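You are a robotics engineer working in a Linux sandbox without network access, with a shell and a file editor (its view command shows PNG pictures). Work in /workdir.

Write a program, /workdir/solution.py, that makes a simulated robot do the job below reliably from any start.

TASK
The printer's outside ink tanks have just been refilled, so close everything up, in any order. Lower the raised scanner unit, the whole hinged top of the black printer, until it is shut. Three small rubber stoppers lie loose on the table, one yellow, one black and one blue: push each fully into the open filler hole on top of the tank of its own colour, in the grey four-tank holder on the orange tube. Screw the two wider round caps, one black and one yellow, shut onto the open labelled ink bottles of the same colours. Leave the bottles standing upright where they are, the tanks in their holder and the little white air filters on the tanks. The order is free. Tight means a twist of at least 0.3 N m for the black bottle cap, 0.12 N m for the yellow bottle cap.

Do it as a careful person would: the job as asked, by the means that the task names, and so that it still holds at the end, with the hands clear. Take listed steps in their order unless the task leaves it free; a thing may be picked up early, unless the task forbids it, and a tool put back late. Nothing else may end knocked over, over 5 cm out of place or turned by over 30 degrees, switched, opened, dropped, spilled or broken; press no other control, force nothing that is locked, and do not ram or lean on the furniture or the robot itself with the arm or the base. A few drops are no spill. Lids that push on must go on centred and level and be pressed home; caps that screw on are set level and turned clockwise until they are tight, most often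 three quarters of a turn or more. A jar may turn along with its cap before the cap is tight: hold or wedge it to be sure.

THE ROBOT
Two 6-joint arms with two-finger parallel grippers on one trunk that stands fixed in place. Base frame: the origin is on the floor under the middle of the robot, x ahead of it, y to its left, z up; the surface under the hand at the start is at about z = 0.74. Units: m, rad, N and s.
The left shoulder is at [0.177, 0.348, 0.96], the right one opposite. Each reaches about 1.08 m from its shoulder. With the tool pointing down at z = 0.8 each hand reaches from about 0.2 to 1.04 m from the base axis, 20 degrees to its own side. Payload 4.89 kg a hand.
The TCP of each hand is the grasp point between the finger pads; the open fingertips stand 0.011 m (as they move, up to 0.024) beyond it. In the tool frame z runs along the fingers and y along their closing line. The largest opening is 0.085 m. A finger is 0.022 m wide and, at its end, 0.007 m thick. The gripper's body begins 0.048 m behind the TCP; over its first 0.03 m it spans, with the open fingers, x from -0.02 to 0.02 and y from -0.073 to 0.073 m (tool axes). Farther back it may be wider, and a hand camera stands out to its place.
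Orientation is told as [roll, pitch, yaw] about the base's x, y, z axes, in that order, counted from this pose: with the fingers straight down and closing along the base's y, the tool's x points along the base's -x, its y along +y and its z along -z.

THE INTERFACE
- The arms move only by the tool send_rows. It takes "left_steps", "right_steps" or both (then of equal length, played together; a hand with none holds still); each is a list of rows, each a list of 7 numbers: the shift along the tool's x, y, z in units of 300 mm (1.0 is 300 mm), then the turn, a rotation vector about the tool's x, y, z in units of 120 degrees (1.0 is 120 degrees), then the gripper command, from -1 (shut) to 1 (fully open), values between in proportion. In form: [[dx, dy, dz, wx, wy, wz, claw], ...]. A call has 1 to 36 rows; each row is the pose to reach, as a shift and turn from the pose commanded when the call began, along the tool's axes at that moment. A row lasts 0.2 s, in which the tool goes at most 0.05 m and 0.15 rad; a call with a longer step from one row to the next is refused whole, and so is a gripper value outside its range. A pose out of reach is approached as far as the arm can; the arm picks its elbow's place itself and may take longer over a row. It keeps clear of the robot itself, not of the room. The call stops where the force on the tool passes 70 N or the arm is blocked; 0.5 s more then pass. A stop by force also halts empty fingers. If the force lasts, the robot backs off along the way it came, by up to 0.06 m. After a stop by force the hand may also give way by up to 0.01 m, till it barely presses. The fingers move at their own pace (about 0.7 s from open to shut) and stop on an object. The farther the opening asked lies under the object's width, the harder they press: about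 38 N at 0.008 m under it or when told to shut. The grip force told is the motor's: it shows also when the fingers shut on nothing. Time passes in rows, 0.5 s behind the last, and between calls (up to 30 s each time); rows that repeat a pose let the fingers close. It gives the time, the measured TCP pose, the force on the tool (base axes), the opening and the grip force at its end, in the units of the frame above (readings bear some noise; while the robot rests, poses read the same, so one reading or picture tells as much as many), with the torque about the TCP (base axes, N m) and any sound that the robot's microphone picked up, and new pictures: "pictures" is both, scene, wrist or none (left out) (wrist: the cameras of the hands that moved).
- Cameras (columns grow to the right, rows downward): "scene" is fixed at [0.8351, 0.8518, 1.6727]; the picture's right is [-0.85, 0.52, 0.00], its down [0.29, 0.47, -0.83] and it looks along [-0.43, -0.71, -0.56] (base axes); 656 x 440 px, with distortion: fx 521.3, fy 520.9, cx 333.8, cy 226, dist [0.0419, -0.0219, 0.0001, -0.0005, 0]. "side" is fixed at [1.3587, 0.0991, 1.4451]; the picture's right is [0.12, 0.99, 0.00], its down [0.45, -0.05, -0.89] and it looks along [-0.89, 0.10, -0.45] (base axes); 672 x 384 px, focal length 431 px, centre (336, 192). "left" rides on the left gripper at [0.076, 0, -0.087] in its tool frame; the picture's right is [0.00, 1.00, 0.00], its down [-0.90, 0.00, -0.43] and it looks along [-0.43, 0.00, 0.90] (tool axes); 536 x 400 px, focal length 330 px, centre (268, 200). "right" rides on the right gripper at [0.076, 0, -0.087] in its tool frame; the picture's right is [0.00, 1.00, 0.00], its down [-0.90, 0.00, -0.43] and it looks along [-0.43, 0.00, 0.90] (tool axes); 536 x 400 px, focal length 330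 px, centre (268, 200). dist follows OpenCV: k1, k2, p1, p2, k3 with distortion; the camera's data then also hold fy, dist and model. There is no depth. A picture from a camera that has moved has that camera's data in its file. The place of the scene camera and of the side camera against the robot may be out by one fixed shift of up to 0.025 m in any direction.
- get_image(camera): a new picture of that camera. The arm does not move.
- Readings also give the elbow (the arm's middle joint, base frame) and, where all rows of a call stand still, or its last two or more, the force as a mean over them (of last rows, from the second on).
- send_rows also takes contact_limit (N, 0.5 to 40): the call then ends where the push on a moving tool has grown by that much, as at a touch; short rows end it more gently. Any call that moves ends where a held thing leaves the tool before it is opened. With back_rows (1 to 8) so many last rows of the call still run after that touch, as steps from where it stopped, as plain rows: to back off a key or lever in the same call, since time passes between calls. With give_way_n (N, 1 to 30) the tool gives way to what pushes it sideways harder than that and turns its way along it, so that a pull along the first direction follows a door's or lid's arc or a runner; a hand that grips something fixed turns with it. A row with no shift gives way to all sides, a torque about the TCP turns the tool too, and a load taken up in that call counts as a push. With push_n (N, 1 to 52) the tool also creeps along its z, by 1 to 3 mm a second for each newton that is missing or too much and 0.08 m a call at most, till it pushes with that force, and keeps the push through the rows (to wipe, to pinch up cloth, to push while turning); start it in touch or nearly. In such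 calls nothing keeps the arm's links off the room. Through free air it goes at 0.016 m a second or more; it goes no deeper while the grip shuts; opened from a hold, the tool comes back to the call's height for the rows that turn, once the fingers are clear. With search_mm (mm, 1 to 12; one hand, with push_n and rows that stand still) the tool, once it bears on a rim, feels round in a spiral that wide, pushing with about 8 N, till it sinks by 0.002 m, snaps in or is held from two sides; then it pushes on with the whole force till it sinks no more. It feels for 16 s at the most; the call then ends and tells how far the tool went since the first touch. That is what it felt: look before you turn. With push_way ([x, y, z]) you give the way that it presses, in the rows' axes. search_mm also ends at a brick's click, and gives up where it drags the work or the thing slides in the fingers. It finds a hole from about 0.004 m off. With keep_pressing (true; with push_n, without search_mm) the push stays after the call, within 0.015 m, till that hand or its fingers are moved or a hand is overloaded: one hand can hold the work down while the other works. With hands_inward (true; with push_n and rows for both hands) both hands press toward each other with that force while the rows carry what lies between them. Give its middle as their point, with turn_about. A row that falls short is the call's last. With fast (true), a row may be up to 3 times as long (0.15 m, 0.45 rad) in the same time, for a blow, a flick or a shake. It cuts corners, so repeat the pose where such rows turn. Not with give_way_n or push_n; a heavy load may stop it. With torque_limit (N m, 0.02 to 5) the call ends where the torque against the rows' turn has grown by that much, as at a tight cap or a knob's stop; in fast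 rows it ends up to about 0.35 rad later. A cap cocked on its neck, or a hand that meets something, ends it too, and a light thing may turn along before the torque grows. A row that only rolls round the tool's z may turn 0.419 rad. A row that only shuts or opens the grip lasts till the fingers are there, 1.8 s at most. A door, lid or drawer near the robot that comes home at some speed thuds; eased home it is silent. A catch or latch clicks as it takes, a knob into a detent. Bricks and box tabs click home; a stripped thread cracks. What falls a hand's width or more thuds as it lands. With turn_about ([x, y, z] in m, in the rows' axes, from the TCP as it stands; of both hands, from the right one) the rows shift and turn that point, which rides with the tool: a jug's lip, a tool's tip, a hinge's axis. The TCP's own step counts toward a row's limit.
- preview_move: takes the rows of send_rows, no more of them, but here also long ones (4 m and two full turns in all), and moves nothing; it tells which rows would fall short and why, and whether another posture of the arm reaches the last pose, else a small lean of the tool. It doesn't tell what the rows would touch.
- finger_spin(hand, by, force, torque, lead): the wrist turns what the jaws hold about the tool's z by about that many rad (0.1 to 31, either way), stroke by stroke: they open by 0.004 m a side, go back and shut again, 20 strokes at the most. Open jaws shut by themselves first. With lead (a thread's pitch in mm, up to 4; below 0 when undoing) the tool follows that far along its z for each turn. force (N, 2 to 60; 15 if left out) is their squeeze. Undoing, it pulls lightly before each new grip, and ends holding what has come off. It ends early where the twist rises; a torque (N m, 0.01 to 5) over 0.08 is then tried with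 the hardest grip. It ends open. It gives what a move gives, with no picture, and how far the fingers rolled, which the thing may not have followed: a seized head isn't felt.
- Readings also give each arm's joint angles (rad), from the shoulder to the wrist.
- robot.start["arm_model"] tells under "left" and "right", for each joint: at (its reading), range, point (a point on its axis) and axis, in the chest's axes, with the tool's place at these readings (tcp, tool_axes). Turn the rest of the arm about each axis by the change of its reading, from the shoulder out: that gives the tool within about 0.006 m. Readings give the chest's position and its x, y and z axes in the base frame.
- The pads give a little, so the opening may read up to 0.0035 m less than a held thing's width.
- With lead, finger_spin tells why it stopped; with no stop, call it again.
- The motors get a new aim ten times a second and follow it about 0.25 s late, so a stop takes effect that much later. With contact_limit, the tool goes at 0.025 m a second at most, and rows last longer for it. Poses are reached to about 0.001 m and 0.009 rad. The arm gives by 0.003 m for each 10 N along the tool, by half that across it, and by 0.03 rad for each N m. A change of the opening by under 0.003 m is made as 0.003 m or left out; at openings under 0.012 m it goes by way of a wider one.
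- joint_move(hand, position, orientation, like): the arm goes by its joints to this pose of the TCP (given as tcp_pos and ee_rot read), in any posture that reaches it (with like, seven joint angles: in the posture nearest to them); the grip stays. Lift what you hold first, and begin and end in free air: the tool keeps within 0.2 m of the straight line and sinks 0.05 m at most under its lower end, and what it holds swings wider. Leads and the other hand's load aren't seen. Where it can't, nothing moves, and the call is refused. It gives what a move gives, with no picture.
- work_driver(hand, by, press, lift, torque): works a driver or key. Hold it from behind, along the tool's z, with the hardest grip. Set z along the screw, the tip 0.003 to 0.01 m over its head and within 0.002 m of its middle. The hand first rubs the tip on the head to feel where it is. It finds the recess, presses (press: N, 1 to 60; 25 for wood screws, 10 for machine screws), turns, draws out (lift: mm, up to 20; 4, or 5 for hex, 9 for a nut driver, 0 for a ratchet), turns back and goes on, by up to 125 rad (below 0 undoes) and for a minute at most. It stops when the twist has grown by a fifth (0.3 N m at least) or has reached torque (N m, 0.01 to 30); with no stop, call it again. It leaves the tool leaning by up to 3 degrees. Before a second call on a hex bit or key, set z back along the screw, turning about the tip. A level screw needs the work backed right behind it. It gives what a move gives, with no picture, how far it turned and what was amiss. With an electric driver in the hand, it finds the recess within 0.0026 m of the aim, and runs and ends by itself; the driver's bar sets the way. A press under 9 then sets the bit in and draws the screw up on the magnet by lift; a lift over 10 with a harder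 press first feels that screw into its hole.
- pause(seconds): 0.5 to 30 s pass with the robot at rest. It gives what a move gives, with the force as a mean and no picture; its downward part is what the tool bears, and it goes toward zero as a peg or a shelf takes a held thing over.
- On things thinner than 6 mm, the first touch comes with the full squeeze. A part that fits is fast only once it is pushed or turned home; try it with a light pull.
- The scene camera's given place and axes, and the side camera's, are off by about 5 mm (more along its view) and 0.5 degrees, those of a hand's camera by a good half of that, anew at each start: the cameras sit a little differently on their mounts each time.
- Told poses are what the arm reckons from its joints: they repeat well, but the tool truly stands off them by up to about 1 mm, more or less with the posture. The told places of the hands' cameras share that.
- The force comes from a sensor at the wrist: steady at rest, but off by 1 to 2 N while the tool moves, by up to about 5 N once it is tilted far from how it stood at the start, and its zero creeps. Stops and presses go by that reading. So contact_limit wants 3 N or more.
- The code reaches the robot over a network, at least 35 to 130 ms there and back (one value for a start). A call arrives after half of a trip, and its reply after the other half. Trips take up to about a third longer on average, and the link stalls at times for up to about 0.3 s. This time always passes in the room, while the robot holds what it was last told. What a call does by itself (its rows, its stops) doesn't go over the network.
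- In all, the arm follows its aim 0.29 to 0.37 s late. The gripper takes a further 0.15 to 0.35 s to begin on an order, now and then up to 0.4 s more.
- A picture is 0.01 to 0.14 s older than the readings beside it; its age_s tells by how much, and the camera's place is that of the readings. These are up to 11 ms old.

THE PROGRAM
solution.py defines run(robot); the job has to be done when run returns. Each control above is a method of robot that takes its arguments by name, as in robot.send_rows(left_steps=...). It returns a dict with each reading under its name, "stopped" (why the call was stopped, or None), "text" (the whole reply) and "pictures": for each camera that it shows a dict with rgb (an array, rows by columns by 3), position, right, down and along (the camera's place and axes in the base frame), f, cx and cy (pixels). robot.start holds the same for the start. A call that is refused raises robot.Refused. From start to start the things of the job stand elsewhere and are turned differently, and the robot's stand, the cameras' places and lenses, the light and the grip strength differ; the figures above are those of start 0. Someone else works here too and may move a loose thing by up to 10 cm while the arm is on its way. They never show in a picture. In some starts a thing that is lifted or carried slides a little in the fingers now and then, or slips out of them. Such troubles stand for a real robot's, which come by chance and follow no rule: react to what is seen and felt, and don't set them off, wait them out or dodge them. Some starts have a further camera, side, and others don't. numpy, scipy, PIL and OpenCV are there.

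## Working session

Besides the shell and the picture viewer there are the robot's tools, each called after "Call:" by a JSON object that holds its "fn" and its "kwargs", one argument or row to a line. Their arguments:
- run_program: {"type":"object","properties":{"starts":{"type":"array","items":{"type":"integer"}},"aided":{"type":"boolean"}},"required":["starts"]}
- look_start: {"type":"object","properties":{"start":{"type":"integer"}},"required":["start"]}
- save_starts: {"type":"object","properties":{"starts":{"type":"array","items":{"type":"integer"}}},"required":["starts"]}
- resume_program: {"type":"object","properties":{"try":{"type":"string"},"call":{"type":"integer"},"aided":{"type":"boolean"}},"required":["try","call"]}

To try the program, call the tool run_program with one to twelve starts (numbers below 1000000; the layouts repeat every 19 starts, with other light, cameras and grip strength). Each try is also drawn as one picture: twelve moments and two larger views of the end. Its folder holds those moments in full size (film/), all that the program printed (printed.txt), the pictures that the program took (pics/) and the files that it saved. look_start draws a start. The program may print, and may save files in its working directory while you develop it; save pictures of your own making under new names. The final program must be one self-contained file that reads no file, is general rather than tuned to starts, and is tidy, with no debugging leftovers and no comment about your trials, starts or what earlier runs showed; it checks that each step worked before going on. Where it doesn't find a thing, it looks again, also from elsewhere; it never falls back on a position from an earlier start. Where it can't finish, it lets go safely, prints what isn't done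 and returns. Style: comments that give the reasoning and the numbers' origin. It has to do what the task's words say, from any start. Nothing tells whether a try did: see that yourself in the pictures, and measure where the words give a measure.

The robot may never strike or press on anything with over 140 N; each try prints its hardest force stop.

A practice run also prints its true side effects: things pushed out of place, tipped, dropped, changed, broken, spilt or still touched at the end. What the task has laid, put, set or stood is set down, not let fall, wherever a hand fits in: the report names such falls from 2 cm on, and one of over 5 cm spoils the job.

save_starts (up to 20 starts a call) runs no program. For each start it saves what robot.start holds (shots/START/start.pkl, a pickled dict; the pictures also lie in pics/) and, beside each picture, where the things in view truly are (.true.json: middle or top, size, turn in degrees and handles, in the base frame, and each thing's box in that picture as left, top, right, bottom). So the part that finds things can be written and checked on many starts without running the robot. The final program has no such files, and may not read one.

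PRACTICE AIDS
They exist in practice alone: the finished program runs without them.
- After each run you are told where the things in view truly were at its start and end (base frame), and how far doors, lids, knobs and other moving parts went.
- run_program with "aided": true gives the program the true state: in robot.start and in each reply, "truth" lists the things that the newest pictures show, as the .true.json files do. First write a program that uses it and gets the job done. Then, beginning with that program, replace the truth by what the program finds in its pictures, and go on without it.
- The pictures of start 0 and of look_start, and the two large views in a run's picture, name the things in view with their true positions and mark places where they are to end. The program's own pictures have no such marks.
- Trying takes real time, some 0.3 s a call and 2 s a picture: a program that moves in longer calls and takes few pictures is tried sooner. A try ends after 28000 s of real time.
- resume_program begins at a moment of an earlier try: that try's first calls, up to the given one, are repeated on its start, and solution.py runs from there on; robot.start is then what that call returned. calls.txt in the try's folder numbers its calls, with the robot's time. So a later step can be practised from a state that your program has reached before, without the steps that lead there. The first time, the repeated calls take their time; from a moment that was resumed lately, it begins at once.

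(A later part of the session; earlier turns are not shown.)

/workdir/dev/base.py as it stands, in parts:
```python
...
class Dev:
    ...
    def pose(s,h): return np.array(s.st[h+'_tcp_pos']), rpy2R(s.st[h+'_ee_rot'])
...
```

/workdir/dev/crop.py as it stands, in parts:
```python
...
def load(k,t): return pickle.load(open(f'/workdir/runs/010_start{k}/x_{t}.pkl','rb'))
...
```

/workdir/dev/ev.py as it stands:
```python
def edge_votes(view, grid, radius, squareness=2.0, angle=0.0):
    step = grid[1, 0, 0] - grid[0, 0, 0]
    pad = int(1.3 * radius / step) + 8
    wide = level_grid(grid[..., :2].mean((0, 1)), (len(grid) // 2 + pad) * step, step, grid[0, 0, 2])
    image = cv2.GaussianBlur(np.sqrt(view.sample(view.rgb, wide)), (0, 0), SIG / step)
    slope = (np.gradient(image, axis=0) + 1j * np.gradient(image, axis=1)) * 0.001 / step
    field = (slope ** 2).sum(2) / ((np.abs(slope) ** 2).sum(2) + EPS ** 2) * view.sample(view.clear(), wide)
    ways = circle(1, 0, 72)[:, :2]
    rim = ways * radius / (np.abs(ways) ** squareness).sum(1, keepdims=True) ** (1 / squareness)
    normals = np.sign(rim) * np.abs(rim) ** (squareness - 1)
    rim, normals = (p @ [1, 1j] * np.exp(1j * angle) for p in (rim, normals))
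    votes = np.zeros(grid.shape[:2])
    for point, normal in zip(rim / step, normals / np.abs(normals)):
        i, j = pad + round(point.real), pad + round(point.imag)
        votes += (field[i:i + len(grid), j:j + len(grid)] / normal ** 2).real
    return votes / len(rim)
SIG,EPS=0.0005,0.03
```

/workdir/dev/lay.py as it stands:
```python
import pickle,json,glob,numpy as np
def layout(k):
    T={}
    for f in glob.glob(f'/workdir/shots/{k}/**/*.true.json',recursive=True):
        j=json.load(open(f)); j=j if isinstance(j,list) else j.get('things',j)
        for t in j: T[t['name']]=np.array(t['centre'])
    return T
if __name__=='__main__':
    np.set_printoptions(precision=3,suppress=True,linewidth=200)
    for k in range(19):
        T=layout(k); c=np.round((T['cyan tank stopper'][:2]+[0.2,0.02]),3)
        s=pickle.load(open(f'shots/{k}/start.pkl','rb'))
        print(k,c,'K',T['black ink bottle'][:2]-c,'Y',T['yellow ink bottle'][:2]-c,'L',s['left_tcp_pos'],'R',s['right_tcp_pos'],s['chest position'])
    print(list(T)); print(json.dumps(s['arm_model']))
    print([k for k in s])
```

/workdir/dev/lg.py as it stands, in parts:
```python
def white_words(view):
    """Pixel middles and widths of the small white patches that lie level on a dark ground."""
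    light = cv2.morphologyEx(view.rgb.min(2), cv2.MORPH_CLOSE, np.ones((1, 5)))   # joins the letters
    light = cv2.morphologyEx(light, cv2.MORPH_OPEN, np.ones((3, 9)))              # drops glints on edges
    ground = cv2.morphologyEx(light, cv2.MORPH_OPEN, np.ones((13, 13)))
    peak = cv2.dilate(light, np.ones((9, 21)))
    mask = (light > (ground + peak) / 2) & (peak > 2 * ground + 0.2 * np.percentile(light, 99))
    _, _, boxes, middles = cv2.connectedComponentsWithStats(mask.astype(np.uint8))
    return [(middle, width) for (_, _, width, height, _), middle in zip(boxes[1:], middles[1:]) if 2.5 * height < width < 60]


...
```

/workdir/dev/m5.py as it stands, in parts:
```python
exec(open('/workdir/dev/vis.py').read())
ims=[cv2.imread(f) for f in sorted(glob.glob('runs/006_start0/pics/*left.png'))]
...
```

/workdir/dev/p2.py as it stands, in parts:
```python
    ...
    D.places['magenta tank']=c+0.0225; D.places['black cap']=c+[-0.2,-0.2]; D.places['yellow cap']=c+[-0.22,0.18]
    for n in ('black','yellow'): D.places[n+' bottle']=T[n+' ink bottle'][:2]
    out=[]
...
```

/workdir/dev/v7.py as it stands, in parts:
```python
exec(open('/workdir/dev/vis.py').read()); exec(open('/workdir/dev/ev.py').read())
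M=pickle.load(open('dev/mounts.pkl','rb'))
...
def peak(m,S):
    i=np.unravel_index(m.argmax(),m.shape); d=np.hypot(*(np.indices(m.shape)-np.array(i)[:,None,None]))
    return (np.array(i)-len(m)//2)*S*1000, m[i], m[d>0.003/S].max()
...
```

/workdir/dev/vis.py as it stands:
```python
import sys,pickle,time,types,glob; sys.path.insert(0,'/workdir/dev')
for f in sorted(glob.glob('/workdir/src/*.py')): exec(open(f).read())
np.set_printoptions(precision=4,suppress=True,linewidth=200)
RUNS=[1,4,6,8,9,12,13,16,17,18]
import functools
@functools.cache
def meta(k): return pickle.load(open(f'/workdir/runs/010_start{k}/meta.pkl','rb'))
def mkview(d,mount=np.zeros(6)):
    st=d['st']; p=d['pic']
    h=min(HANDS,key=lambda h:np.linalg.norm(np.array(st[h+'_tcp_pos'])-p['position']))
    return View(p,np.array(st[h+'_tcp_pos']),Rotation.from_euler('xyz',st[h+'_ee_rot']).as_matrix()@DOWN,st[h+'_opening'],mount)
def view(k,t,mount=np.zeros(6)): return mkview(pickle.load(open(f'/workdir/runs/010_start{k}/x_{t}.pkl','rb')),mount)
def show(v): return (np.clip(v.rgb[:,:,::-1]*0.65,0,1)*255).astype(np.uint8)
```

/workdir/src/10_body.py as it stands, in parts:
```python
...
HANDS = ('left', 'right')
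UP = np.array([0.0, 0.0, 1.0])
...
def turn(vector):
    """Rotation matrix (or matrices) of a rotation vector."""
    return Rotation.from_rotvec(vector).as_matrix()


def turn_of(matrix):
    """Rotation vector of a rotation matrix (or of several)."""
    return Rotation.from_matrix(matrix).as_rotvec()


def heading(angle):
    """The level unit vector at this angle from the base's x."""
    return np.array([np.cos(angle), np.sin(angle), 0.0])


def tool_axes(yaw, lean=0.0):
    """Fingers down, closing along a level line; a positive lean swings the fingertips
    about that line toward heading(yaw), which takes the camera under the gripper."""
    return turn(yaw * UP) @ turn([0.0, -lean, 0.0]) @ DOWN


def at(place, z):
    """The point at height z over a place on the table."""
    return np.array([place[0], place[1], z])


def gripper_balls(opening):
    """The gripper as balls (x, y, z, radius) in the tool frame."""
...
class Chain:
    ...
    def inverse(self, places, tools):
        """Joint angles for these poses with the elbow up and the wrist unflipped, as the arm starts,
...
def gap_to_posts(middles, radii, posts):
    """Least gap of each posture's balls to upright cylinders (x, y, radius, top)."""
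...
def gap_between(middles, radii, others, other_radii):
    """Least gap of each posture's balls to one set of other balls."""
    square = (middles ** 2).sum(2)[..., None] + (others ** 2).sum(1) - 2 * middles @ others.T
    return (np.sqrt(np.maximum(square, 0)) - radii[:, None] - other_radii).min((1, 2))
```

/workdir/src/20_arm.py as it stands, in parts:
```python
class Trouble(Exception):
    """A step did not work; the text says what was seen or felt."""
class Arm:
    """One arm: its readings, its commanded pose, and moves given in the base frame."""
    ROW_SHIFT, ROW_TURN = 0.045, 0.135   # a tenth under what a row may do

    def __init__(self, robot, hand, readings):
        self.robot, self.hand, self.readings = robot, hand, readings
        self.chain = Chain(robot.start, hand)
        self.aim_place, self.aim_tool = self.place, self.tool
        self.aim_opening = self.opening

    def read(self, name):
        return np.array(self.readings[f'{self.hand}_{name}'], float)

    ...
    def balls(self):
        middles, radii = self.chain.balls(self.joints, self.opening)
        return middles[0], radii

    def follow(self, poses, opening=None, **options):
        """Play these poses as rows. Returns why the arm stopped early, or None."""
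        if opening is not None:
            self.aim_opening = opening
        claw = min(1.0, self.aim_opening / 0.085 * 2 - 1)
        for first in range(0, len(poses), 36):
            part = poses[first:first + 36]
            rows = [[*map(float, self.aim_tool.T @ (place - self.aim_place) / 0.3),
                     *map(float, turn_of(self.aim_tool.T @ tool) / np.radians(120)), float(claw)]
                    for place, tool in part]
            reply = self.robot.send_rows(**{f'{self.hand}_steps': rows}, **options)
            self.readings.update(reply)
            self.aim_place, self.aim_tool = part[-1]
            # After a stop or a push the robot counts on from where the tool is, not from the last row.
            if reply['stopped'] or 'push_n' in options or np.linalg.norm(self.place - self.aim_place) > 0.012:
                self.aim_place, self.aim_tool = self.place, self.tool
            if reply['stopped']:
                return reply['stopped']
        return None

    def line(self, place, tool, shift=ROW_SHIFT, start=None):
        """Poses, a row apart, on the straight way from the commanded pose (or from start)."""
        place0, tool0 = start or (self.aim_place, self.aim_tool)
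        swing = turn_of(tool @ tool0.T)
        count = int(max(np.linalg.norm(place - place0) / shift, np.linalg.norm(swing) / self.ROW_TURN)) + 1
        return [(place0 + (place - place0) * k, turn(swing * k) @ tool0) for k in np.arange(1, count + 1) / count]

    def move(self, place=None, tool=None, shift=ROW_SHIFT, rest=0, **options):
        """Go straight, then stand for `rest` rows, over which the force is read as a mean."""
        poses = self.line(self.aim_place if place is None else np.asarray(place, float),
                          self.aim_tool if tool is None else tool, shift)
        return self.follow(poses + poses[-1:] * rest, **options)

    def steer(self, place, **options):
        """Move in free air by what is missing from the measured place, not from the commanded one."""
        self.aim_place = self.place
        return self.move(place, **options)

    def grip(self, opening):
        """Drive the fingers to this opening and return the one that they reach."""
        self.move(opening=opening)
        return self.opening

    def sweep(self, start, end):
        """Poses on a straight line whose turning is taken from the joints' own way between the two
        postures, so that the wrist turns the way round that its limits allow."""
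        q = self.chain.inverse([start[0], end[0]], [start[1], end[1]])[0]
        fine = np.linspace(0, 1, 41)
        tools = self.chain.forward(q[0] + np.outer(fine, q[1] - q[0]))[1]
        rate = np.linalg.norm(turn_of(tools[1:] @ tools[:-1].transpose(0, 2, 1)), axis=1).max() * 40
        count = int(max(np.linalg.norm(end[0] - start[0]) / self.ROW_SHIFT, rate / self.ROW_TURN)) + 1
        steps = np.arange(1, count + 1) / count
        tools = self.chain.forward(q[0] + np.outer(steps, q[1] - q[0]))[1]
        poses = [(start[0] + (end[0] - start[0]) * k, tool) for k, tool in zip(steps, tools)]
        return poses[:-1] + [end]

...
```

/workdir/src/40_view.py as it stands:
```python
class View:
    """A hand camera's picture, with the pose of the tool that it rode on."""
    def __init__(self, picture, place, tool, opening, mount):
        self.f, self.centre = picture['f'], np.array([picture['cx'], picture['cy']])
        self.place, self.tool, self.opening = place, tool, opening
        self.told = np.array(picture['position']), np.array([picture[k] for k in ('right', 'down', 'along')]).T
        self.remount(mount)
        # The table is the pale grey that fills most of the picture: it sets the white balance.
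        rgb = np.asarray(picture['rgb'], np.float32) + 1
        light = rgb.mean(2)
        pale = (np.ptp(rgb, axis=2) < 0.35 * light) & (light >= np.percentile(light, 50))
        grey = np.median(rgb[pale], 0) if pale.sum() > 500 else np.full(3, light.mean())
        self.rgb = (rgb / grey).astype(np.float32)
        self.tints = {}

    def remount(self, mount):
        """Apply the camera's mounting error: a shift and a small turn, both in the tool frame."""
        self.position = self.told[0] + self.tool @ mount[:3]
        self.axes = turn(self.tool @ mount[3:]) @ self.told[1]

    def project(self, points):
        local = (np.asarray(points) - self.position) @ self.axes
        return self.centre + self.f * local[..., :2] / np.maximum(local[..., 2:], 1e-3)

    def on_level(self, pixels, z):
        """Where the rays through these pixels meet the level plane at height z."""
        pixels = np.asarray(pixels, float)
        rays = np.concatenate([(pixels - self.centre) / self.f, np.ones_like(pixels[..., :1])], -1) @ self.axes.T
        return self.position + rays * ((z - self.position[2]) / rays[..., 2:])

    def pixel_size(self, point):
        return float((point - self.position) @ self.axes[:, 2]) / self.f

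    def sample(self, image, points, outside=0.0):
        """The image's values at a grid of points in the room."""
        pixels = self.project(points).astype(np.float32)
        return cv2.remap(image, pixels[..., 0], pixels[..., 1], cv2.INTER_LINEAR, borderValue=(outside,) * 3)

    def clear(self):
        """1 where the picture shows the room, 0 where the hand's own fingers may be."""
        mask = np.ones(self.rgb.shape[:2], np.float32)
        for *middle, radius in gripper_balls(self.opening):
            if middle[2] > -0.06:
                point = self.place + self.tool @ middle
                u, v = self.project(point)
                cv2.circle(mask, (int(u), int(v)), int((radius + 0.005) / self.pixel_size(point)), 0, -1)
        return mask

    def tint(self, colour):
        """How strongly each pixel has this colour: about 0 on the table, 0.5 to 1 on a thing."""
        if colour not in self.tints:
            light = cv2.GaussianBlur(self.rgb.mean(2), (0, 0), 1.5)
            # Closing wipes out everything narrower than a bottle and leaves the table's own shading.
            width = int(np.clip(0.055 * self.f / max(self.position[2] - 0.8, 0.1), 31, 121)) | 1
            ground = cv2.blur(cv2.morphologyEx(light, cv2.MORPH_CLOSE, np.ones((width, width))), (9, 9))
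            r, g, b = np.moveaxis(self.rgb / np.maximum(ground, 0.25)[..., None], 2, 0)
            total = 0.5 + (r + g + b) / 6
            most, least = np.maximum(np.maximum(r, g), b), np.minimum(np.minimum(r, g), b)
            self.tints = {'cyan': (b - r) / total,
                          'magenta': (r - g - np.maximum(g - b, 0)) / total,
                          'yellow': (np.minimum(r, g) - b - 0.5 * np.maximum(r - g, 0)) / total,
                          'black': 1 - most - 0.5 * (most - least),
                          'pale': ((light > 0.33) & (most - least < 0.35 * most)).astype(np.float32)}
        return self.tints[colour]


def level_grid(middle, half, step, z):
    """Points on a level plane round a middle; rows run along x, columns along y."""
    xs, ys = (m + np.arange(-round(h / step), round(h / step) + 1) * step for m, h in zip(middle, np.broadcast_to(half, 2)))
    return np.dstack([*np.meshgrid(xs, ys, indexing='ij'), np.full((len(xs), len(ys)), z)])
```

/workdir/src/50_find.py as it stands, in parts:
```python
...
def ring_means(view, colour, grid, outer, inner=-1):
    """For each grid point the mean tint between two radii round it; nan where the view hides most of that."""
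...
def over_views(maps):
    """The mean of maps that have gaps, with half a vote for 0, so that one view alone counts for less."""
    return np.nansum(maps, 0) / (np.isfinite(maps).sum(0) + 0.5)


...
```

View /workdir/v/a.png

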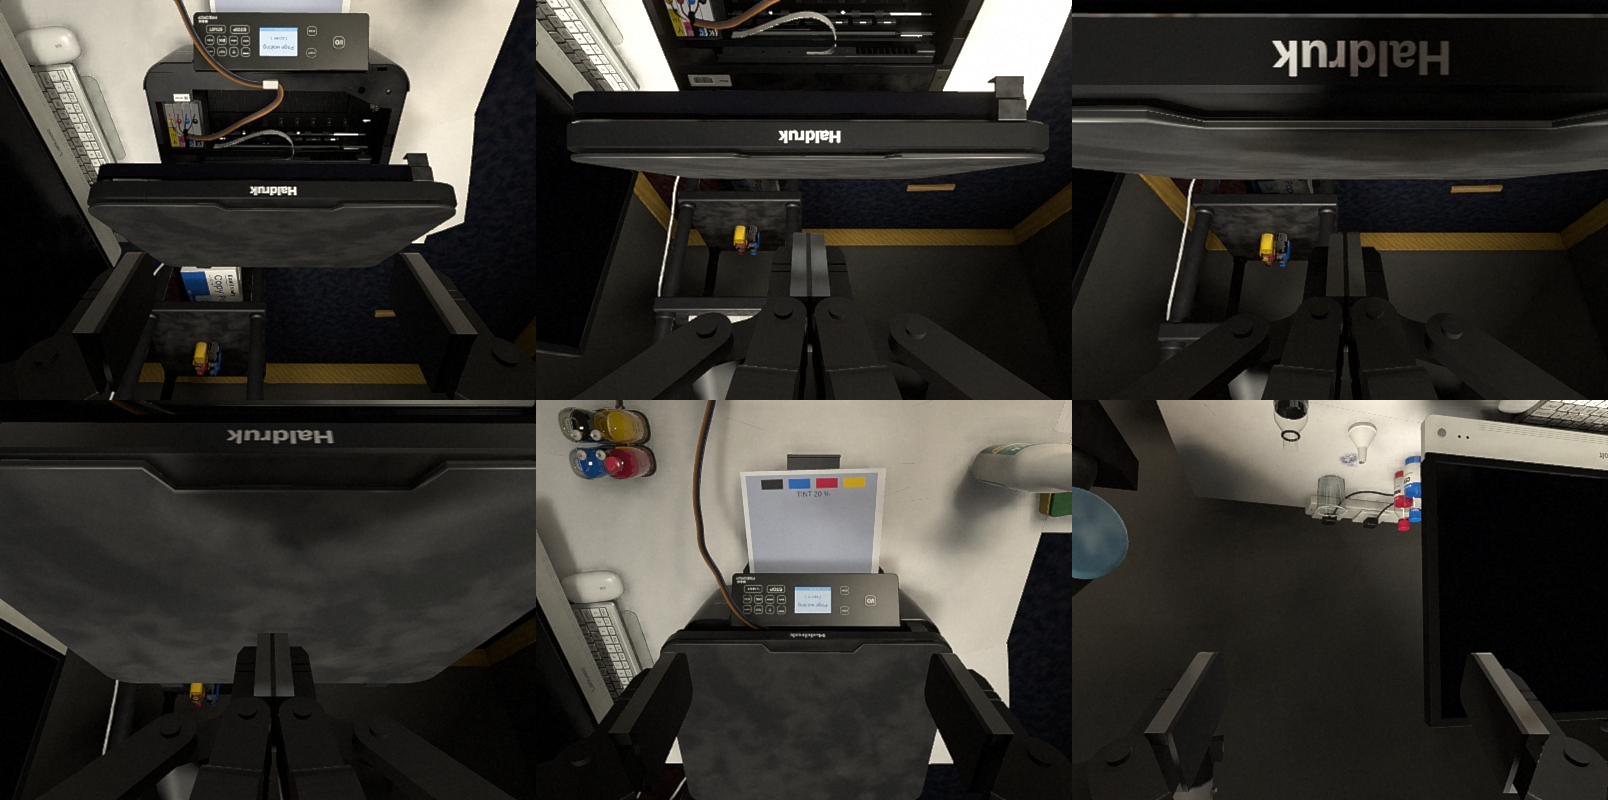

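```bash
cd /workdir; cat dev/p2.py | head -40; cat > dev/v9.py <<'E'
exec(open('/workdir/dev/vis.py').read()); exec(open('/workdir/dev/ev.py').read())
def bottle_places(views, colour, top):
    grid = level_grid((0.5, 0), (0.35, 0.7), 0.002, top + BOTTLE_INK)
    ink = over_views([ring_means(view, colour, grid, 0.017) for view in views])
    around = over_views([ring_means(view, 'pale', grid, 0.055, 0.03) for view in views])
    score = ink * np.clip(around / 0.55, 0, 1) ** 2
    peaks = np.argwhere((score == ndimage.maximum_filter(score, 21)) & (score > 0.15))
    return sorted(((score[i, j], grid[i, j, :2]) for i, j in peaks), key=lambda peak: -peak[0])
for k in RUNS:
    m=meta(k); c=m['c']; V=[view(k,t) for t in ('s0','s2','s3','s1')]
    for v in V: cc=v.clear(); v.clear=lambda c=cc:c
    for col in ('black','yellow'):
        out=[]
        for s,p in bottle_places(V,col,0.74)[:7]:
            if np.linalg.norm(p-c)<0.055: continue
            g=level_grid(p,0.012,0.001,0.8465)
            r=[(0.5*edge_votes(v,g,0.0118)+0.5*edge_votes(v,g,0.009)).max() for v in V if v.sample(v.clear(),g).min()>0.5]
            e=np.linalg.norm(p-m['T'][col+' ink bottle'][:2])
            out.append(('*%.0f '%(e*1000) if e<0.02 else '(%.2f,%.2f) '%tuple(p-c))+'%.2f '%s+'/'.join('%.0f'%(x*100) for x in r))
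        print(k,col,' | '.join(out))
E
python dev/v9.py
```

```text
import sys,pickle,time,types; sys.path.insert(0,'/workdir/dev')
for f in ('10_body','15_sizes','20_arm','30_desk'): exec(open(f'/workdir/src/{f}.py').read())
from lay import layout
np.set_printoptions(precision=3,suppress=True,linewidth=200)
for k in range(19):
    T=layout(k); c=T['cyan tank stopper'][:2]+[0.2,0.02]
    s=pickle.load(open(f'shots/{k}/start.pkl','rb')); robot=types.SimpleNamespace(start=s)
    arms=[Arm(robot,h,dict(s)) for h in HANDS]; D=Desk(arms); D.back=c[0]+0.08
    for n in ('black','yellow','cyan'):
        D.places[n+' stopper']=T[n+' tank stopper'][:2]; D.places[n+' tank']=T[n+' ink tank'][:2]
    D.places['magenta tank']=c+0.0225; D.places['black cap']=c+[-0.2,-0.2]; D.places['yellow cap']=c+[-0.22,0.18]
    for n in ('black','yellow'): D.places[n+' bottle']=T[n+' ink bottle'][:2]
    out=[]
    for n in ('black stopper','yellow stopper','cyan stopper','yellow cap','black cap'):
        try: out.append(np.degrees(D.choose_grasp(arms[n=='black cap'],n,0.027,0.03 if 'st' in n else 0.036)).round().astype(int).tolist())
        except Trouble as e: out.append(str(e))
    print(k,out,end=' ')
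    for n in ('black','yellow','cyan'): del D.places[n+' stopper']
    for col in ('black','yellow'):
        del D.places[col+' cap']
        for a in arms:
            t=time.time(); b=D.choose_hold(a,col+' bottle'); z=b[2][:,2]
            print('|',col[0],a.hand[0],'%.0f %.0f az%.0f l%.2f m%.0f'%(b[0]*1e3,b[1]*1e3,np.degrees(np.arctan2(z[1],z[0])),np.arccos(-z[2]),np.degrees(b[4])),end=' ')
    print('%.1f'%(time.time()-t))
1 black (0.31,-0.18) 0.64 21/18 | *3 0.63 57/59 | (0.17,-0.60) 0.57  | (0.00,0.27) 0.49 23/27/28 | (0.16,-0.19) 0.46 29/8 | (0.20,-0.18) 0.46 23/25
1 yellow *7 0.60 67/69 | (0.03,0.33) 0.19 7/14/15 | (0.00,0.65) 0.17 17
4 black *4 0.66 63/65 | (0.17,-0.61) 0.57  | (0.06,-0.61) 0.56 32 | (0.13,-0.14) 0.50 25 | (0.00,0.27) 0.48 27/29/32 | (0.37,-0.20) 0.46 28/17
4 yellow *1 0.60 67/55/50 | (0.03,0.34) 0.18 10/13
6 black *1 0.69 68 | (0.27,-0.17) 0.55 29/20 | (0.21,-0.17) 0.54 26/22 | (0.16,-0.58) 0.49  | (-0.01,0.28) 0.49 26/28 | (0.09,0.70) 0.45 
6 yellow *3 0.60 58/56 | (-0.01,0.65) 0.19  | (-0.01,0.69) 0.16  | (0.02,0.33) 0.15 7/12/17
8 black *4 0.69 72/56/66 | (0.05,-0.61) 0.67 21/17 | (0.16,-0.61) 0.65 18 | (0.18,0.40) 0.49 29 | (0.32,0.27) 0.48 9/21 | (-0.00,0.27) 0.48 30/28
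8 yellow *3 0.62 57/59/70 | (0.03,0.33) 0.20 11/13
9 black *8 0.63 57/52 | (0.14,-0.14) 0.55 30 | (0.27,-0.16) 0.52 17/21 | (0.18,0.40) 0.50 29/26 | (-0.01,0.27) 0.48 19/26 | (0.27,0.65) 0.46 17
9 yellow *2 0.63 40/62/56 | (-0.01,0.65) 0.19  | (0.02,0.33) 0.17 6/12/17
12 black *4 0.64 62/54 | (0.18,0.41) 0.56 20/14 | (0.21,-0.16) 0.47 22/25 | (-0.01,0.27) 0.46 25 | (0.15,-0.15) 0.41 13/27 | (0.17,0.17) 0.40 20
12 yellow *4 0.65 50 | (-0.02,0.65) 0.20 29 | (0.02,0.33) 0.16 7/6/5
13 black *4 0.72 73/71 | (0.27,-0.17) 0.50 33/15 | (0.09,0.69) 0.49  | (-0.00,0.28) 0.48 29/25 | (0.27,0.66) 0.46 18 | (0.19,-0.17) 0.45 38/27 | (0.14,0.64) 0.45 35/32
13 yellow *4 0.70 68/56/49 | (-0.01,0.65) 0.20  | (0.03,0.33) 0.16 8/13/17
16 black *2 0.71 51/46/94 | (0.18,0.41) 0.59 23/12 | (0.21,-0.16) 0.52 20/28 | (-0.01,0.27) 0.50 27 | (0.17,0.16) 0.41 36/19 | (0.20,0.28) 0.41 23/14
16 yellow *2 0.63 35/50/44 | (-0.01,0.65) 0.20 24 | (0.02,0.34) 0.16 6/9/19
17 black (0.05,-0.61) 0.64 27/14 | *4 0.64 48/49/82 | (0.17,-0.61) 0.63 19/19 | (-0.30,-0.20) 0.48 23/16/28 | (0.18,0.41) 0.46 13 | (-0.00,0.27) 0.44 23/28
17 yellow *4 0.62 55/66/61
18 black *3 0.69 81/67/85 | (0.29,-0.18) 0.65 32/19 | (0.37,-0.19) 0.61 28/18 | (0.06,-0.62) 0.55 29 | (0.00,0.28) 0.46 26/25/36 | (0.12,0.65) 0.46 
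18 yellow *3 0.66 67/62
```

```bash
cd /workdir; cut -c1-210 runs/015_start5/printed.txt | head -30; grep -v "in hand" runs/013_start3/printed.txt | cut -c1-200 | tail -32; python - <<'E'
import sys; sys.path.insert(0,'dev')
from lay import layout
import numpy as np
for k in range(19):
    T=layout(k); c=T['cyan tank stopper'][:2]+[0.2,0.02]
    print(k,c.round(2),'k',(T['black ink bottle'][:2]-c).round(3),'y',(T['yellow ink bottle'][:2]-c).round(3),end=' | ' if k%2==0 else '\n')
E
```

```text
cyan0 p [ 0.3842 -0.0037  0.7998] F [ 0.1 -0.5  0.1] op 0.016 | c [0.38, 0.0, 0.748] [0.74, 0.757] hand [ 0.5  5.6 51.8] tilt 0 yaw -90.0 
cyan1 p [ 0.3833 -0.0031  0.7736] F [-0.1  0.6  2.4] op 0.016 | c [0.38, 0.0, 0.748] [0.74, 0.757] hand [ 0.2  4.5 25.6] tilt 0 yaw -90.0 
cyan2 p [ 0.3833 -0.003   0.7737] F [-0.2  0.1  0.1] op 0.0035 | c [0.38, 0.0, 0.748] [0.74, 0.757] hand [ 0.3  4.5 25.7] tilt 1 yaw -95.0 
cyan3 p [ 0.6019 -0.0017  0.8898] F [-0.2  0.1 -0.1] op 0.0035 | c [0.599, 0.002, 0.864] [0.856, 0.873] hand [-0.5  4.7 25.8] tilt 1 yaw -95.0 
cyan4 p [ 0.6049 -0.0055  0.8642] F [-0.4 -0.1  0.1] op 0.004 | c [0.602, -0.002, 0.839] [0.83, 0.847] hand [-0.3  4.5 25.2] tilt 1 yaw -95.0 
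cyan5 p [ 0.6055 -0.0058  0.8503] F [ 0.1 -0.4 -0.1] op 0.004 | c [0.602, -0.002, 0.825] [0.817, 0.834] hand [-0.2  5.2 25.3] tilt 1 yaw -95.0 ['heard: snap']
cyan6 p [ 0.6062 -0.0068  0.8501] F [-0.9  0.1  2.4] op 0.004 | c [0.603, -0.003, 0.825] [0.816, 0.833] hand [-0.3  5.1 25.1] tilt 0 yaw -95.0 
cyan7 p [ 0.6049 -0.0057  0.853 ] F [ 0.4 -0.3  0.6] op 0.012 | c [0.601, -0.002, 0.825] [0.817, 0.834] hand [ 0.1  5.3 28. ] tilt 1 yaw -95.0 
cyan8 p [ 0.6039 -0.0048  0.8892] F [ 0.   0.  -0.2] op 0.012 | c [0.602, -0.002, 0.825] [0.816, 0.833] hand [-0.6  3.3 64.2] tilt 0 yaw -95.0 
black0 p [ 0.4346 -0.0644  0.7997] F [0.2 0.1 0.1] op 0.016 | c [0.44, -0.06, 0.748] [0.74, 0.757] hand [-3.6  6.4 51.6] tilt 0 yaw -90.0 
black1 p [ 0.436  -0.0643  0.774 ] F [-0.1 -0.2  0.7] op 0.016 | c [0.44, -0.06, 0.749] [0.74, 0.757] hand [-2.1  5.7 25. ] tilt 0 yaw -90.0 
black2 p [ 0.4358 -0.0644  0.7743] F [1.5 0.6 2.2] op 0.0035 | c [0.438, -0.061, 0.749] [0.74, 0.757] hand [-0.8  4.1 25.3] tilt 2 yaw -65.0 
black3 p [ 0.558  -0.0027  0.89  ] F [ 0.3 -0.2  0.2] op 0.0035 | c [0.561, 0.0, 0.864] [0.855, 0.873] hand [-0.3  4.1 26. ] tilt 2 yaw -85.0 
black4 p [ 0.5558 -0.005   0.8637] F [ 0.1 -0.7 -0.1] op 0.004 | c [0.559, -0.002, 0.838] [0.829, 0.847] hand [-0.2  4.4 25.7] tilt 2 yaw -85.0 
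black5 p [ 0.5561 -0.0052  0.8573] F [ 0.4 -0.1 -1.4] op 0.004 | c [0.56, -0.002, 0.832] [0.823, 0.841] hand [-0.6  5.1 25.3] tilt 2 yaw -85.0 ['heard: snap']
black6 p [ 0.5553 -0.0057  0.8527] F [-0.2  0.   1.6] op 0.004 | c [0.559, -0.003, 0.827] [0.818, 0.836] hand [-0.7  4.5 25.7] tilt 2 yaw -85.0 
black7 p [ 0.5555 -0.0045  0.8548] F [ 0.  -0.2  0.4] op 0.012 | c [0.559, -0.002, 0.825] [0.816, 0.833] hand [-0.8  4.3 29.8] tilt 0 yaw -85.0 
black8 p [ 0.5564 -0.0031  0.8892] F [-0.3  0.5 -0.2] op 0.012 | c [0.559, -0.002, 0.825] [0.816, 0.833] hand [-1.2  2.8 64.2] tilt 0 yaw -85.0 
yellow0 p [0.417  0.0724 0.7999] F [-0.2 -0.3  0.1] op 0.016 | c [0.42, 0.07, 0.748] [0.74, 0.757] hand [-2.  -3.5 51.9] tilt 0 yaw -90.0 
yellow1 p [0.4171 0.0729 0.7739] F [ 0.5 -0.3  1. ] op 0.016 | c [0.42, 0.07, 0.749] [0.74, 0.757] hand [-1.5 -3.9 24.9] tilt 1 yaw -90.0 
yellow2 p [0.418  0.073  0.7742] F [-0.3  0.3  0.6] op 0.0035 | c [0.418, 0.068, 0.749] [0.74, 0.757] hand [ 2.  -4.6 25.2] tilt 0 yaw -115.0 
yellow3 p [0.5585 0.0423 0.8888] F [-0.5  0.2  0.1] op 0.0035 | c [0.56, 0.038, 0.863] [0.855, 0.872] hand [ 1.9 -4.2 25.8] tilt 0 yaw -95.0 
yellow4 p [0.5562 0.0444 0.8642] F [ 0.  -0.6  0. ] op 0.004 | c [0.558, 0.04, 0.839] [0.83, 0.847] hand [ 1.8 -4.5 25.2] tilt 0 yaw -95.0 
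yellow5 p [0.5562 0.0443 0.8586] F [-0.3  0.3  0.6] op 0.004 | c [0.558, 0.04, 0.833] [0.824, 0.842] hand [ 1.7 -4.3 25.6] tilt 2 yaw -95.0 
yellow6 p [0.5561 0.0448 0.8505] F [ 0.1 -0.1  2.9] op 0.004 | c [0.558, 0.041, 0.825] [0.816, 0.834] hand [ 1.4 -4.1 25.5] tilt 0 yaw -95.0 ['heard: snap']
yellow7 p [0.5562 0.044  0.8524] F [ 0.  -0.1  0.3] op 0.012 | c [0.559, 0.039, 0.825] [0.817, 0.834] hand [ 1.4 -5.8 27.4] tilt 1 yaw -95.0 
yellow8 p [0.5558 0.0442 0.889 ] F [-0.4 -0.4 -0.1] op 0.012 | c [0.558, 0.041, 0.825] [0.816, 0.833] hand [ 0.4 -4.1 64. ] tilt 0 yaw -95.0 
[('air filter', [0.591, 0.007, 0.83]), ('ink tank holder', [0.58, 0.02, 0.746])]
TROUBLE the left hand cannot get to [ 0.502 -0.052  0.89 ]
   in [ 0.4579 -0.0521  0.8452] [-0.6 -0.5  1.9] True
   press [ 0.4583 -0.0528  0.8565] [-1.2 -0.2 16.3] True
   RESULT black stopper [0.816, 0.833]
   in [ 0.4588 -0.0074  0.8459] [-0.4 -1.   2.1] True
   press [ 0.4582 -0.0069  0.8565] [-1.8  1.  16.8] True
   RESULT yellow stopper [0.816, 0.833]
   on [0.3596 0.3513 0.8802] [-0.1 -0.3  5.2]
   turned [0.3592 0.3518 0.8791] [-0.9 -0.3  5.9] [-0.13 -0.06  0.  ]
   RESULT set [0.852, 0.868] -79.0 -133.0
   hold left 0.009426924215802955 0.011201345064278945
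   held 0.0416 [-2.5  0.8  1.7]
   run 0.319 [-0.7  0.9  0.1] 0.0 False
   run 0.944 [-0.4  0.6  0.7] -0.12 True
   tight 0.09 0.06 0.12 0.13 0.15 0.15 0.18 0.2 0.19 0.21
   RESULT yellow cap [0.85, 0.867] 108.0 -133.0
   on [ 0.4054 -0.3475  0.8889] [-0.7  0.9  4.6]
   turned [ 0.4058 -0.3468  0.8902] [-0.6 -0.2  6.6] [ 0.04  0.06 -0.04]
MOVED black bottle [-0.004  0.002] at bc_r 177.9
   RESULT set [0.88, 0.896] -57.0 48.0
   hold left 0.008661493738923044 0.00760771888674305
TROUBLE the left hand cannot get to [ 0.341 -0.338  0.817]
                                                                                                                                                                                                        
0 [ 0.53 -0.03] k [-0.095 -0.153] y [-0.099  0.168] | 1 [ 0.53 -0.08] k [-0.173 -0.403] y [-0.153  0.406]
2 [ 0.58 -0.08] k [-0.14  -0.371] y [-0.154  0.111] | 3 [ 0.48 -0.03] k [-0.081 -0.32 ] y [-0.121  0.382]
4 [ 0.48 -0.03] k [-0.03  -0.386] y [-0.06   0.141] | 5 [0.58 0.02] k [-0.191 -0.325] y [-0.215  0.273]
6 [ 0.58 -0.08] k [-0.024 -0.297] y [-0.247  0.033] | 7 [0.63 0.02] k [-0.172 -0.37 ] y [-0.115  0.211]
8 [0.53 0.07] k [-0.144 -0.265] y [-0.12  -0.014] | 9 [ 0.58 -0.08] k [-0.151 -0.315] y [-0.041  0.18 ]
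10 [ 0.53 -0.03] k [-0.053 -0.238] y [-0.166  0.274] | 11 [ 0.58 -0.03] k [-0.101 -0.228] y [-0.151  0.387]
12 [ 0.63 -0.08] k [-0.231 -0.328] y [-0.074  0.416] | 13 [ 0.58 -0.08] k [-0.116 -0.227] y [-0.102  0.017]
14 [ 0.58 -0.08] k [-0.135 -0.424] y [-0.112  0.273] | 15 [ 0.58 -0.08] k [-0.045 -0.26 ] y [-0.071  0.153]
16 [ 0.63 -0.08] k [-0.112 -0.222] y [-0.138  0.098] | 17 [0.53 0.02] k [-0.127 -0.284] y [-0.232  0.125]
18 [ 0.48 -0.08] k [-0.1   -0.173] y [-0.173  0.305] | 
```

```bash
cd /workdir; python - <<'E'
import pickle,numpy as np
np.set_printoptions(precision=2,suppress=True,linewidth=200)
for k in range(19):
    s=pickle.load(open(f'shots/{k}/start.pkl','rb'))
    if k<1: print(np.array(s['arm_model']['left']['range']),np.array(s['arm_model']['right']['range']).T)
    print(k,np.array(s['left_tcp_pos']),np.array(s['right_tcp_pos']),np.array(s['chest position']),end=' | ' if k%2==0 else '\n')
E
cat runs/015_start5/calls.txt | head -12
```

```text
[[-2.97  2.97]
 [-1.66  1.95]
 [ 0.    0.  ]
 [ 0.03  2.86]
 [-1.15  4.76]
 [-2.97  2.97]
 [-3.05  3.05]] [[-2.97 -1.66  0.    0.03 -1.15 -2.97 -3.05]
 [ 2.97  1.95  0.    2.86  4.76  2.97  3.05]]
0 [0.35 0.63 1.27] [ 0.37 -0.11  1.28] [-0.    0.    0.96] | 1 [0.38 0.6  1.25] [ 0.49 -0.27  1.25] [-0.    0.    0.96]
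2 [0.39 0.58 1.25] [ 0.48 -0.28  1.25] [-0.   -0.    0.96] | 3 [0.35 0.16 1.32] [ 0.36 -0.13  1.33] [0.   0.   0.96]
4 [0.37 0.12 1.3 ] [ 0.35 -0.18  1.33] [-0.    0.    0.96] | 5 [0.34 0.19 1.34] [ 0.37 -0.12  1.28] [ 0.   -0.    0.96]
6 [0.4  0.57 1.29] [ 0.38 -0.28  1.3 ] [-0.    0.    0.96] | 7 [0.36 0.15 1.33] [ 0.45 -0.15  1.25] [-0.   -0.    0.96]
8 [0.32 0.21 1.32] [ 0.38 -0.09  1.25] [0.   0.   0.96] | 9 [0.37 0.11 1.3 ] [ 0.33 -0.2   1.34] [-0.    0.    0.96]
10 [0.43 0.21 1.28] [ 0.45 -0.16  1.25] [-0.    0.    0.96] | 11 [0.41 0.24 1.27] [ 0.43 -0.19  1.25] [0.   0.   0.96]
12 [0.37 0.61 1.25] [ 0.48 -0.28  1.25] [-0.   -0.    0.96] | 13 [0.39 0.58 1.29] [ 0.33 -0.2   1.3 ] [ 0.   -0.    0.96]
14 [0.37 0.1  1.31] [ 0.43 -0.2   1.25] [-0.    0.    0.96] | 15 [0.4  0.58 1.25] [ 0.5  -0.26  1.25] [0.   0.   0.96]
16 [0.36 0.15 1.31] [ 0.43 -0.21  1.25] [-0.    0.    0.96] | 17 [0.33 0.2  1.34] [ 0.38 -0.09  1.25] [-0.    0.    0.96]
18 [0.37 0.61 1.25] [ 0.36 -0.14  1.3 ] [0.   0.   0.96] | 1 2.7 s send_rows
2 5.7 s send_rows
3 7.0 s send_rows
4 7.0 s get_image
5 8.2 s send_rows
6 8.3 s get_image
7 9.6 s send_rows
8 9.7 s get_image
9 11.0 s send_rows
10 12.7 s send_rows
11 12.8 s get_image
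12 13.7 s send_rows
```

```bash
cd /workdir; cp -r src src_old; 
python - <<'E'
s=open('src/10_body.py').read()
s='import itertools\n\n'+s
open('src/10_body.py','w').write(s)
E
cat > src/15_sizes.py <<'E'


TABLE = 0.74
TAB_OFFSET = 0.0045
TAB_GRIP = 0.0338
TAB_WIDTH = 0.0037
TAB_OPEN = 0.016
STOPPER_RISE = 0.0765
FLANGE_GRIP = 0.0275
FLANGE_WIDTH = 0.0175
FLANGE_OPEN = 0.03
CAP_GRIP = 0.0265
CAP_WIDTH = 0.0235
CAP_RISE = 0.110
CAP_OPEN = 0.036
BOTTLE_GRIP = 0.062
BOTTLE_OPEN = 0.07
BOTTLE_WIDTH = 0.0405
STROKE = 1.7
TANK_INK = 0.045
TANK_SPACING = 0.0445
BOTTLE_INK = 0.07
NAME_WIDTH = 0.045
WIDE = 0.085
LOOK = TABLE + 0.16
CARRY = TABLE + 0.18
TANK_CORNERS = {'black': (-1, -1), 'yellow': (-1, 1), 'cyan': (1, -1), 'magenta': (1, 1)}
TWIST = {'black': 0.45, 'yellow': 0.2}
E
python - <<'E'
s=open('src/20_arm.py').read()
s=s.replace("""    ROW_SHIFT, ROW_TURN = 0.045, 0.135   # a tenth under what a row may do
""","""    ROW_SHIFT, ROW_TURN, ROW_ROLL = 0.045, 0.135, 0.375   # a tenth under what a row may do
""")
s=s.replace("self.aim_opening / 0.085","self.aim_opening / WIDE")
s=s.replace("""        count = int(max(np.linalg.norm(end[0] - start[0]) / self.ROW_SHIFT, rate / self.ROW_TURN)) + 1
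""","""        if np.allclose(start[0], end[0], atol=1e-6) and np.allclose(start[1][:, 2], end[1][:, 2], atol=1e-6):
            short = turn_of(start[1].T @ end[1])[2]
            roll = short + 2 * np.pi * round(((q[1, 5] - q[0, 5]) - short) / (2 * np.pi))
            count = int(abs(roll) / self.ROW_ROLL) + 1
            return [(end[0], start[1] @ turn(roll * k / count * UP)) for k in range(1, count + 1)]
        count = int(max(np.linalg.norm(end[0] - start[0]) / self.ROW_SHIFT, rate / self.ROW_TURN)) + 1
""")
s=s.replace('''    def grip(self, opening):''','''    def lift(self, z):
        """Go straight up to this height, unless the tool is higher already."""
        if self.place[2] < z - 0.005:
            self.move(at(self.aim_place, z))

    def lower(self, z, force):
        """Go straight down to this height; True if something stops the tool with that force first."""
        return bool(self.move(at(self.aim_place, z), contact_limit=force))

    def grip(self, opening):''')
open('src/20_arm.py','w').write(s)
E
cat > src/30_desk.py <<'E'


class Desk:
    """What has been found on the desk, and moves that keep clear of it."""
    # Each thing as upright cylinders (radius, height), a millimetre or two over its size.
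    POSTS = {'bottle': [(0.022, 0.095), (0.014, 0.128)], 'tank': [(0.027, 0.099)],
             'cap': [(0.013, 0.017)], 'stopper': [(0.010, 0.017)]}

    def __init__(self, arms):
        self.arms = arms
        self.places = {}      # name -> (x, y)
        self.rough = set()    # the names that were seen from afar only, which is up to 8 mm off
        self.holder = None    # the middle of the tank holder
        self.holder_turn = 0.0
        self.bare = np.zeros((0, 2))   # spots where there is nothing but table

    def other(self, arm):
        return self.arms[1 - self.arms.index(arm)]

    def posts(self, without=()):
        return [(*place, radius + 0.008 * (name in self.rough), TABLE + height)
                for name, place in self.places.items() if name not in without
                for radius, height in self.POSTS[name.split()[1]]]

    def gaps(self, arm, poses, opening, without=(), floor=True, other=None):
        """For each pose the least gap of arm and gripper to anything, or -1 if it is out of reach.
        `other` stands in for the other arm's present balls."""
        q, room = arm.chain.inverse([pose[0] for pose in poses], [pose[1] for pose in poses])
        middles, radii = arm.chain.balls(q, opening)
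        x, z = middles[..., 0], middles[..., 2]
        gaps = [gap_to_posts(middles, radii, self.posts(without)),
                gap_between(middles, radii, *(other or self.other(arm).balls())),
                (np.maximum(x - 0.17, z - 0.80) - radii).min(1)]   # the plate that the robot stands on
        if self.holder is not None:
            # Monitor, printer and spray bottle stand behind the work, up to 0.46 m high. The hands stay
            # in front of them, above them, or within a camera's swing round the tanks.
            from_tanks = np.linalg.norm(middles[..., :2] - self.holder, axis=2)
            gaps.append((np.max([self.holder[0] + 0.07 - x, z - TABLE - 0.47, 0.135 - from_tanks], 0) - radii).min(1))
        if floor:
            gaps.append((z - radii).min(1) - TABLE)
        return np.where(room > 0.03, np.min(gaps, 0), -1.0)

    def room_above(self, arm, poses, opening, without):
        """For each pose the least gap on the way straight down to it."""
        return np.min([self.gaps(arm, [(place + rise * UP, tool) for place, tool in poses], opening, without, floor=False)
                       for rise in (0, 0.02, 0.045, 0.075, 0.11, 0.15)], 0)

    def in_sight(self, eye, target, without):
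        """Whether no bottle or tank stands between a camera and a point, or just beside that line."""
        ray = target + np.outer(np.linspace(0, 1, 20), eye - target)
        return gap_to_posts(ray[None], np.full(20, 0.009), [post for post in self.posts(without) if post[3] > TABLE + 0.05])[0] > 0

    def travel(self, arm, place, tool, opening=None, without=()):
        """Go to a pose, directly or over the lowest height that clears everything."""
        start, end = (arm.aim_place, arm.aim_tool), (np.asarray(place, float), tool)
        width = max(arm.opening, opening or 0)
        ends = self.gaps(arm, [start, end], width, without)
        if ends[1] < 0:
            raise Trouble(f'the {arm.hand} hand cannot get to {np.round(place, 3)}')
        wanted = min(0.02, ends[1] - 0.001, max(ends[0], 0.0) - 0.001)
        best = (-np.inf, None)
        for height in (None, 0.17, 0.24, 0.32, 0.42, 0.52):
            if height is None:
                poses = arm.sweep(start, end)
            else:
                rise, drop = [(at(p, max(p[2], TABLE + height)), t) for p, t in (start, end)]
                poses = arm.line(*rise) + arm.sweep(rise, drop) + arm.line(*end, start=drop)
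            halves = [((a[0] + b[0]) / 2, b[1]) for a, b in zip(poses, poses[1:])]
            gap = self.gaps(arm, poses + halves, width, without).min()
            if gap > best[0]:
                best = (gap, poses)
            if gap >= wanted:
                break
        if best[0] < min(wanted, 0.004):
            raise Trouble(f'the {arm.hand} hand has no free way to {np.round(place, 3)}')
        # The last pose is held for a row, so that a picture taken next finds the arm at rest.
        stopped = arm.follow(best[1] + best[1][-1:], opening)
        if stopped or np.linalg.norm(arm.place - end[0]) > 0.015:
            raise Trouble(f'the {arm.hand} hand did not get to {np.round(place, 3)}: {stopped}')

    def park(self, arm):
        """Take an arm high up to its own side, clear of all the work."""
        base = arm.chain.points[0]
        place = np.array([base[0] + 0.22, base[1] * 1.3, TABLE + 0.5])
        if np.linalg.norm(arm.place - place) > 0.02:
            self.travel(arm, place, tool_axes(0), WIDE)

    def free_spots(self):
        """Bare spots, best first: a gripper's half width from the tall things, and between the two arms."""
        room = np.full(len(self.bare), 0.1)
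        for x, y, radius, top in self.posts():
            room = np.minimum(room, (np.linalg.norm(self.bare - (x, y), axis=1) - radius) * (1 if top > TABLE + 0.05 else 2.5))
        return self.bare[np.argsort(0.1 * np.linalg.norm(self.bare - (0.42, 0), axis=1) - room)]

    def choose_hold(self, holder, name):
        """How one hand holds a bottle from the side while the other turns its cap from above:
        (score, least gap, the holder's TCP, its tool axes, the middle yaw of the other hand's strokes)."""
        screwer, place = self.other(holder), self.places[name]
        over = at(place, TABLE + CAP_GRIP + CAP_RISE)
        options = [(yaw, lean) for yaw in np.radians(np.arange(-110, 111, 10)) for lean in (1.02, 1.10)]
        tools = [tool_axes(*option) for option in options]
        # The TCP stays 6 mm short of the bottle's axis, which leaves the palm more room at the shoulder.
        poses = [(at(place, TABLE + BOTTLE_GRIP) - 0.006 * tool[:, 2], tool) for tool in tools]
        away = (np.zeros((1, 3)), np.zeros(1))
        way = np.min([self.gaps(holder, [(p - back * heading(yaw) + rise * UP, t) for (p, t), (yaw, _) in zip(poses, options)],
                                BOTTLE_OPEN, [name], other=away)
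                      for back, rise in ((0.025, 0.006), (0.05, 0.012), (0.05, 0.06), (0.05, 0.12))], 0)
        # The desk is known to be bare only on the robot's side of the bottle, so the arm is to stay there.
        q = holder.chain.inverse([p for p, _ in poses], tools)[0]
        middles, radii = holder.chain.balls(q, 0)
        beyond = np.where((radii > 0.04) & (middles[..., 2] < TABLE + 0.35), middles[..., 0] + radii, 0).max(1) - place[0]
        best = (-np.inf,)
        for middle in np.radians([0, -30, 30, -60, 60]):
            strokes = [(over, tool_axes(middle + k * STROKE / 2)) for k in np.linspace(-1, 1, 7)]
            own = self.gaps(screwer, strokes, CAP_OPEN, [name], other=away).min()
            middles, radii = screwer.chain.balls(screwer.chain.inverse(over, [t for _, t in strokes])[0], CAP_OPEN)
            swept = (middles.reshape(-1, 3), np.tile(radii, len(strokes)))
            gaps = np.minimum(np.minimum(way, own), self.gaps(holder, poses, 0.05, [name], other=swept))
            scores = gaps + 0.05 * np.minimum(way, 0.04) - 0.08 * np.maximum(beyond + 0.02, 0) - 0.001 * abs(middle)
            i = np.argmax(scores)
            if scores[i] > best[0]:
                best = (scores[i], gaps[i], *poses[i], middle)
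        return best
E
python - <<'E'
s=open('src/40_view.py').read()
s=s.replace("""        self.tints = {}

    def remount""","""        self.tints = {}
        # 1 where the picture shows the room, 0 where the hand's own fingers may be.
        self.clear = np.ones(rgb.shape[:2], np.float32)
        for *middle, radius in gripper_balls(opening):
            if middle[2] > -0.06:
                point = place + tool @ middle
                u, v = self.project(point)
                cv2.circle(self.clear, (int(u), int(v)), int((radius + 0.005) / self.pixel_size(point)), 0, -1)

    def remount""")
a=s.index("    def clear(self):"); b=s.index("    def tint(self")
s=s[:a]+s[b:]
s=s.replace("self.place, self.tool, self.opening = place, tool, opening","self.tool = tool")
s=s.replace("points, outside=0.0):","points):").replace(", cv2.INTER_LINEAR, borderValue=(outside,) * 3)",", cv2.INTER_LINEAR)")
s=s.replace("""                          'pale':""","""                          'any': 1 - least,
                          'pale':""")
s=s.replace("self.position[2] - 0.8, 0.1","self.position[2] - TABLE - 0.06, 0.1")
open('src/40_view.py','w').write(s)
E
cat > src/50_find.py <<'E'


def circle(radius, z, count=24):
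    angles = np.arange(count) * 2 * np.pi / count
    return np.c_[radius * np.cos(angles), radius * np.sin(angles), np.full(count, z)]


# The loose things as convex parts, each a set of corners; the origin is under their middle, and a
# stopper's tab stands on its +x side.
SHAPES = {
    'stopper': [np.r_[circle(0.0070, 0), circle(0.0075, 0.006)], np.r_[circle(0.009, 0.006), circle(0.009, 0.0085)],
                np.array([(TAB_OFFSET + x, y, z) for x in (-0.0015, 0.0015) for y in (-0.004, 0.004) for z in (0.0085, 0.017)])],
    'cap': [np.r_[circle(0.012, 0), circle(0.012, 0.016)]],
}
COMPASS = circle(1, 0, 32)[:, :2]
HALF_UP = TABLE + 0.008   # the height of a loose thing's middle


def blobs(view, colour):
    """The small things of this colour that lie free on the table: (place, outline in pixels)."""
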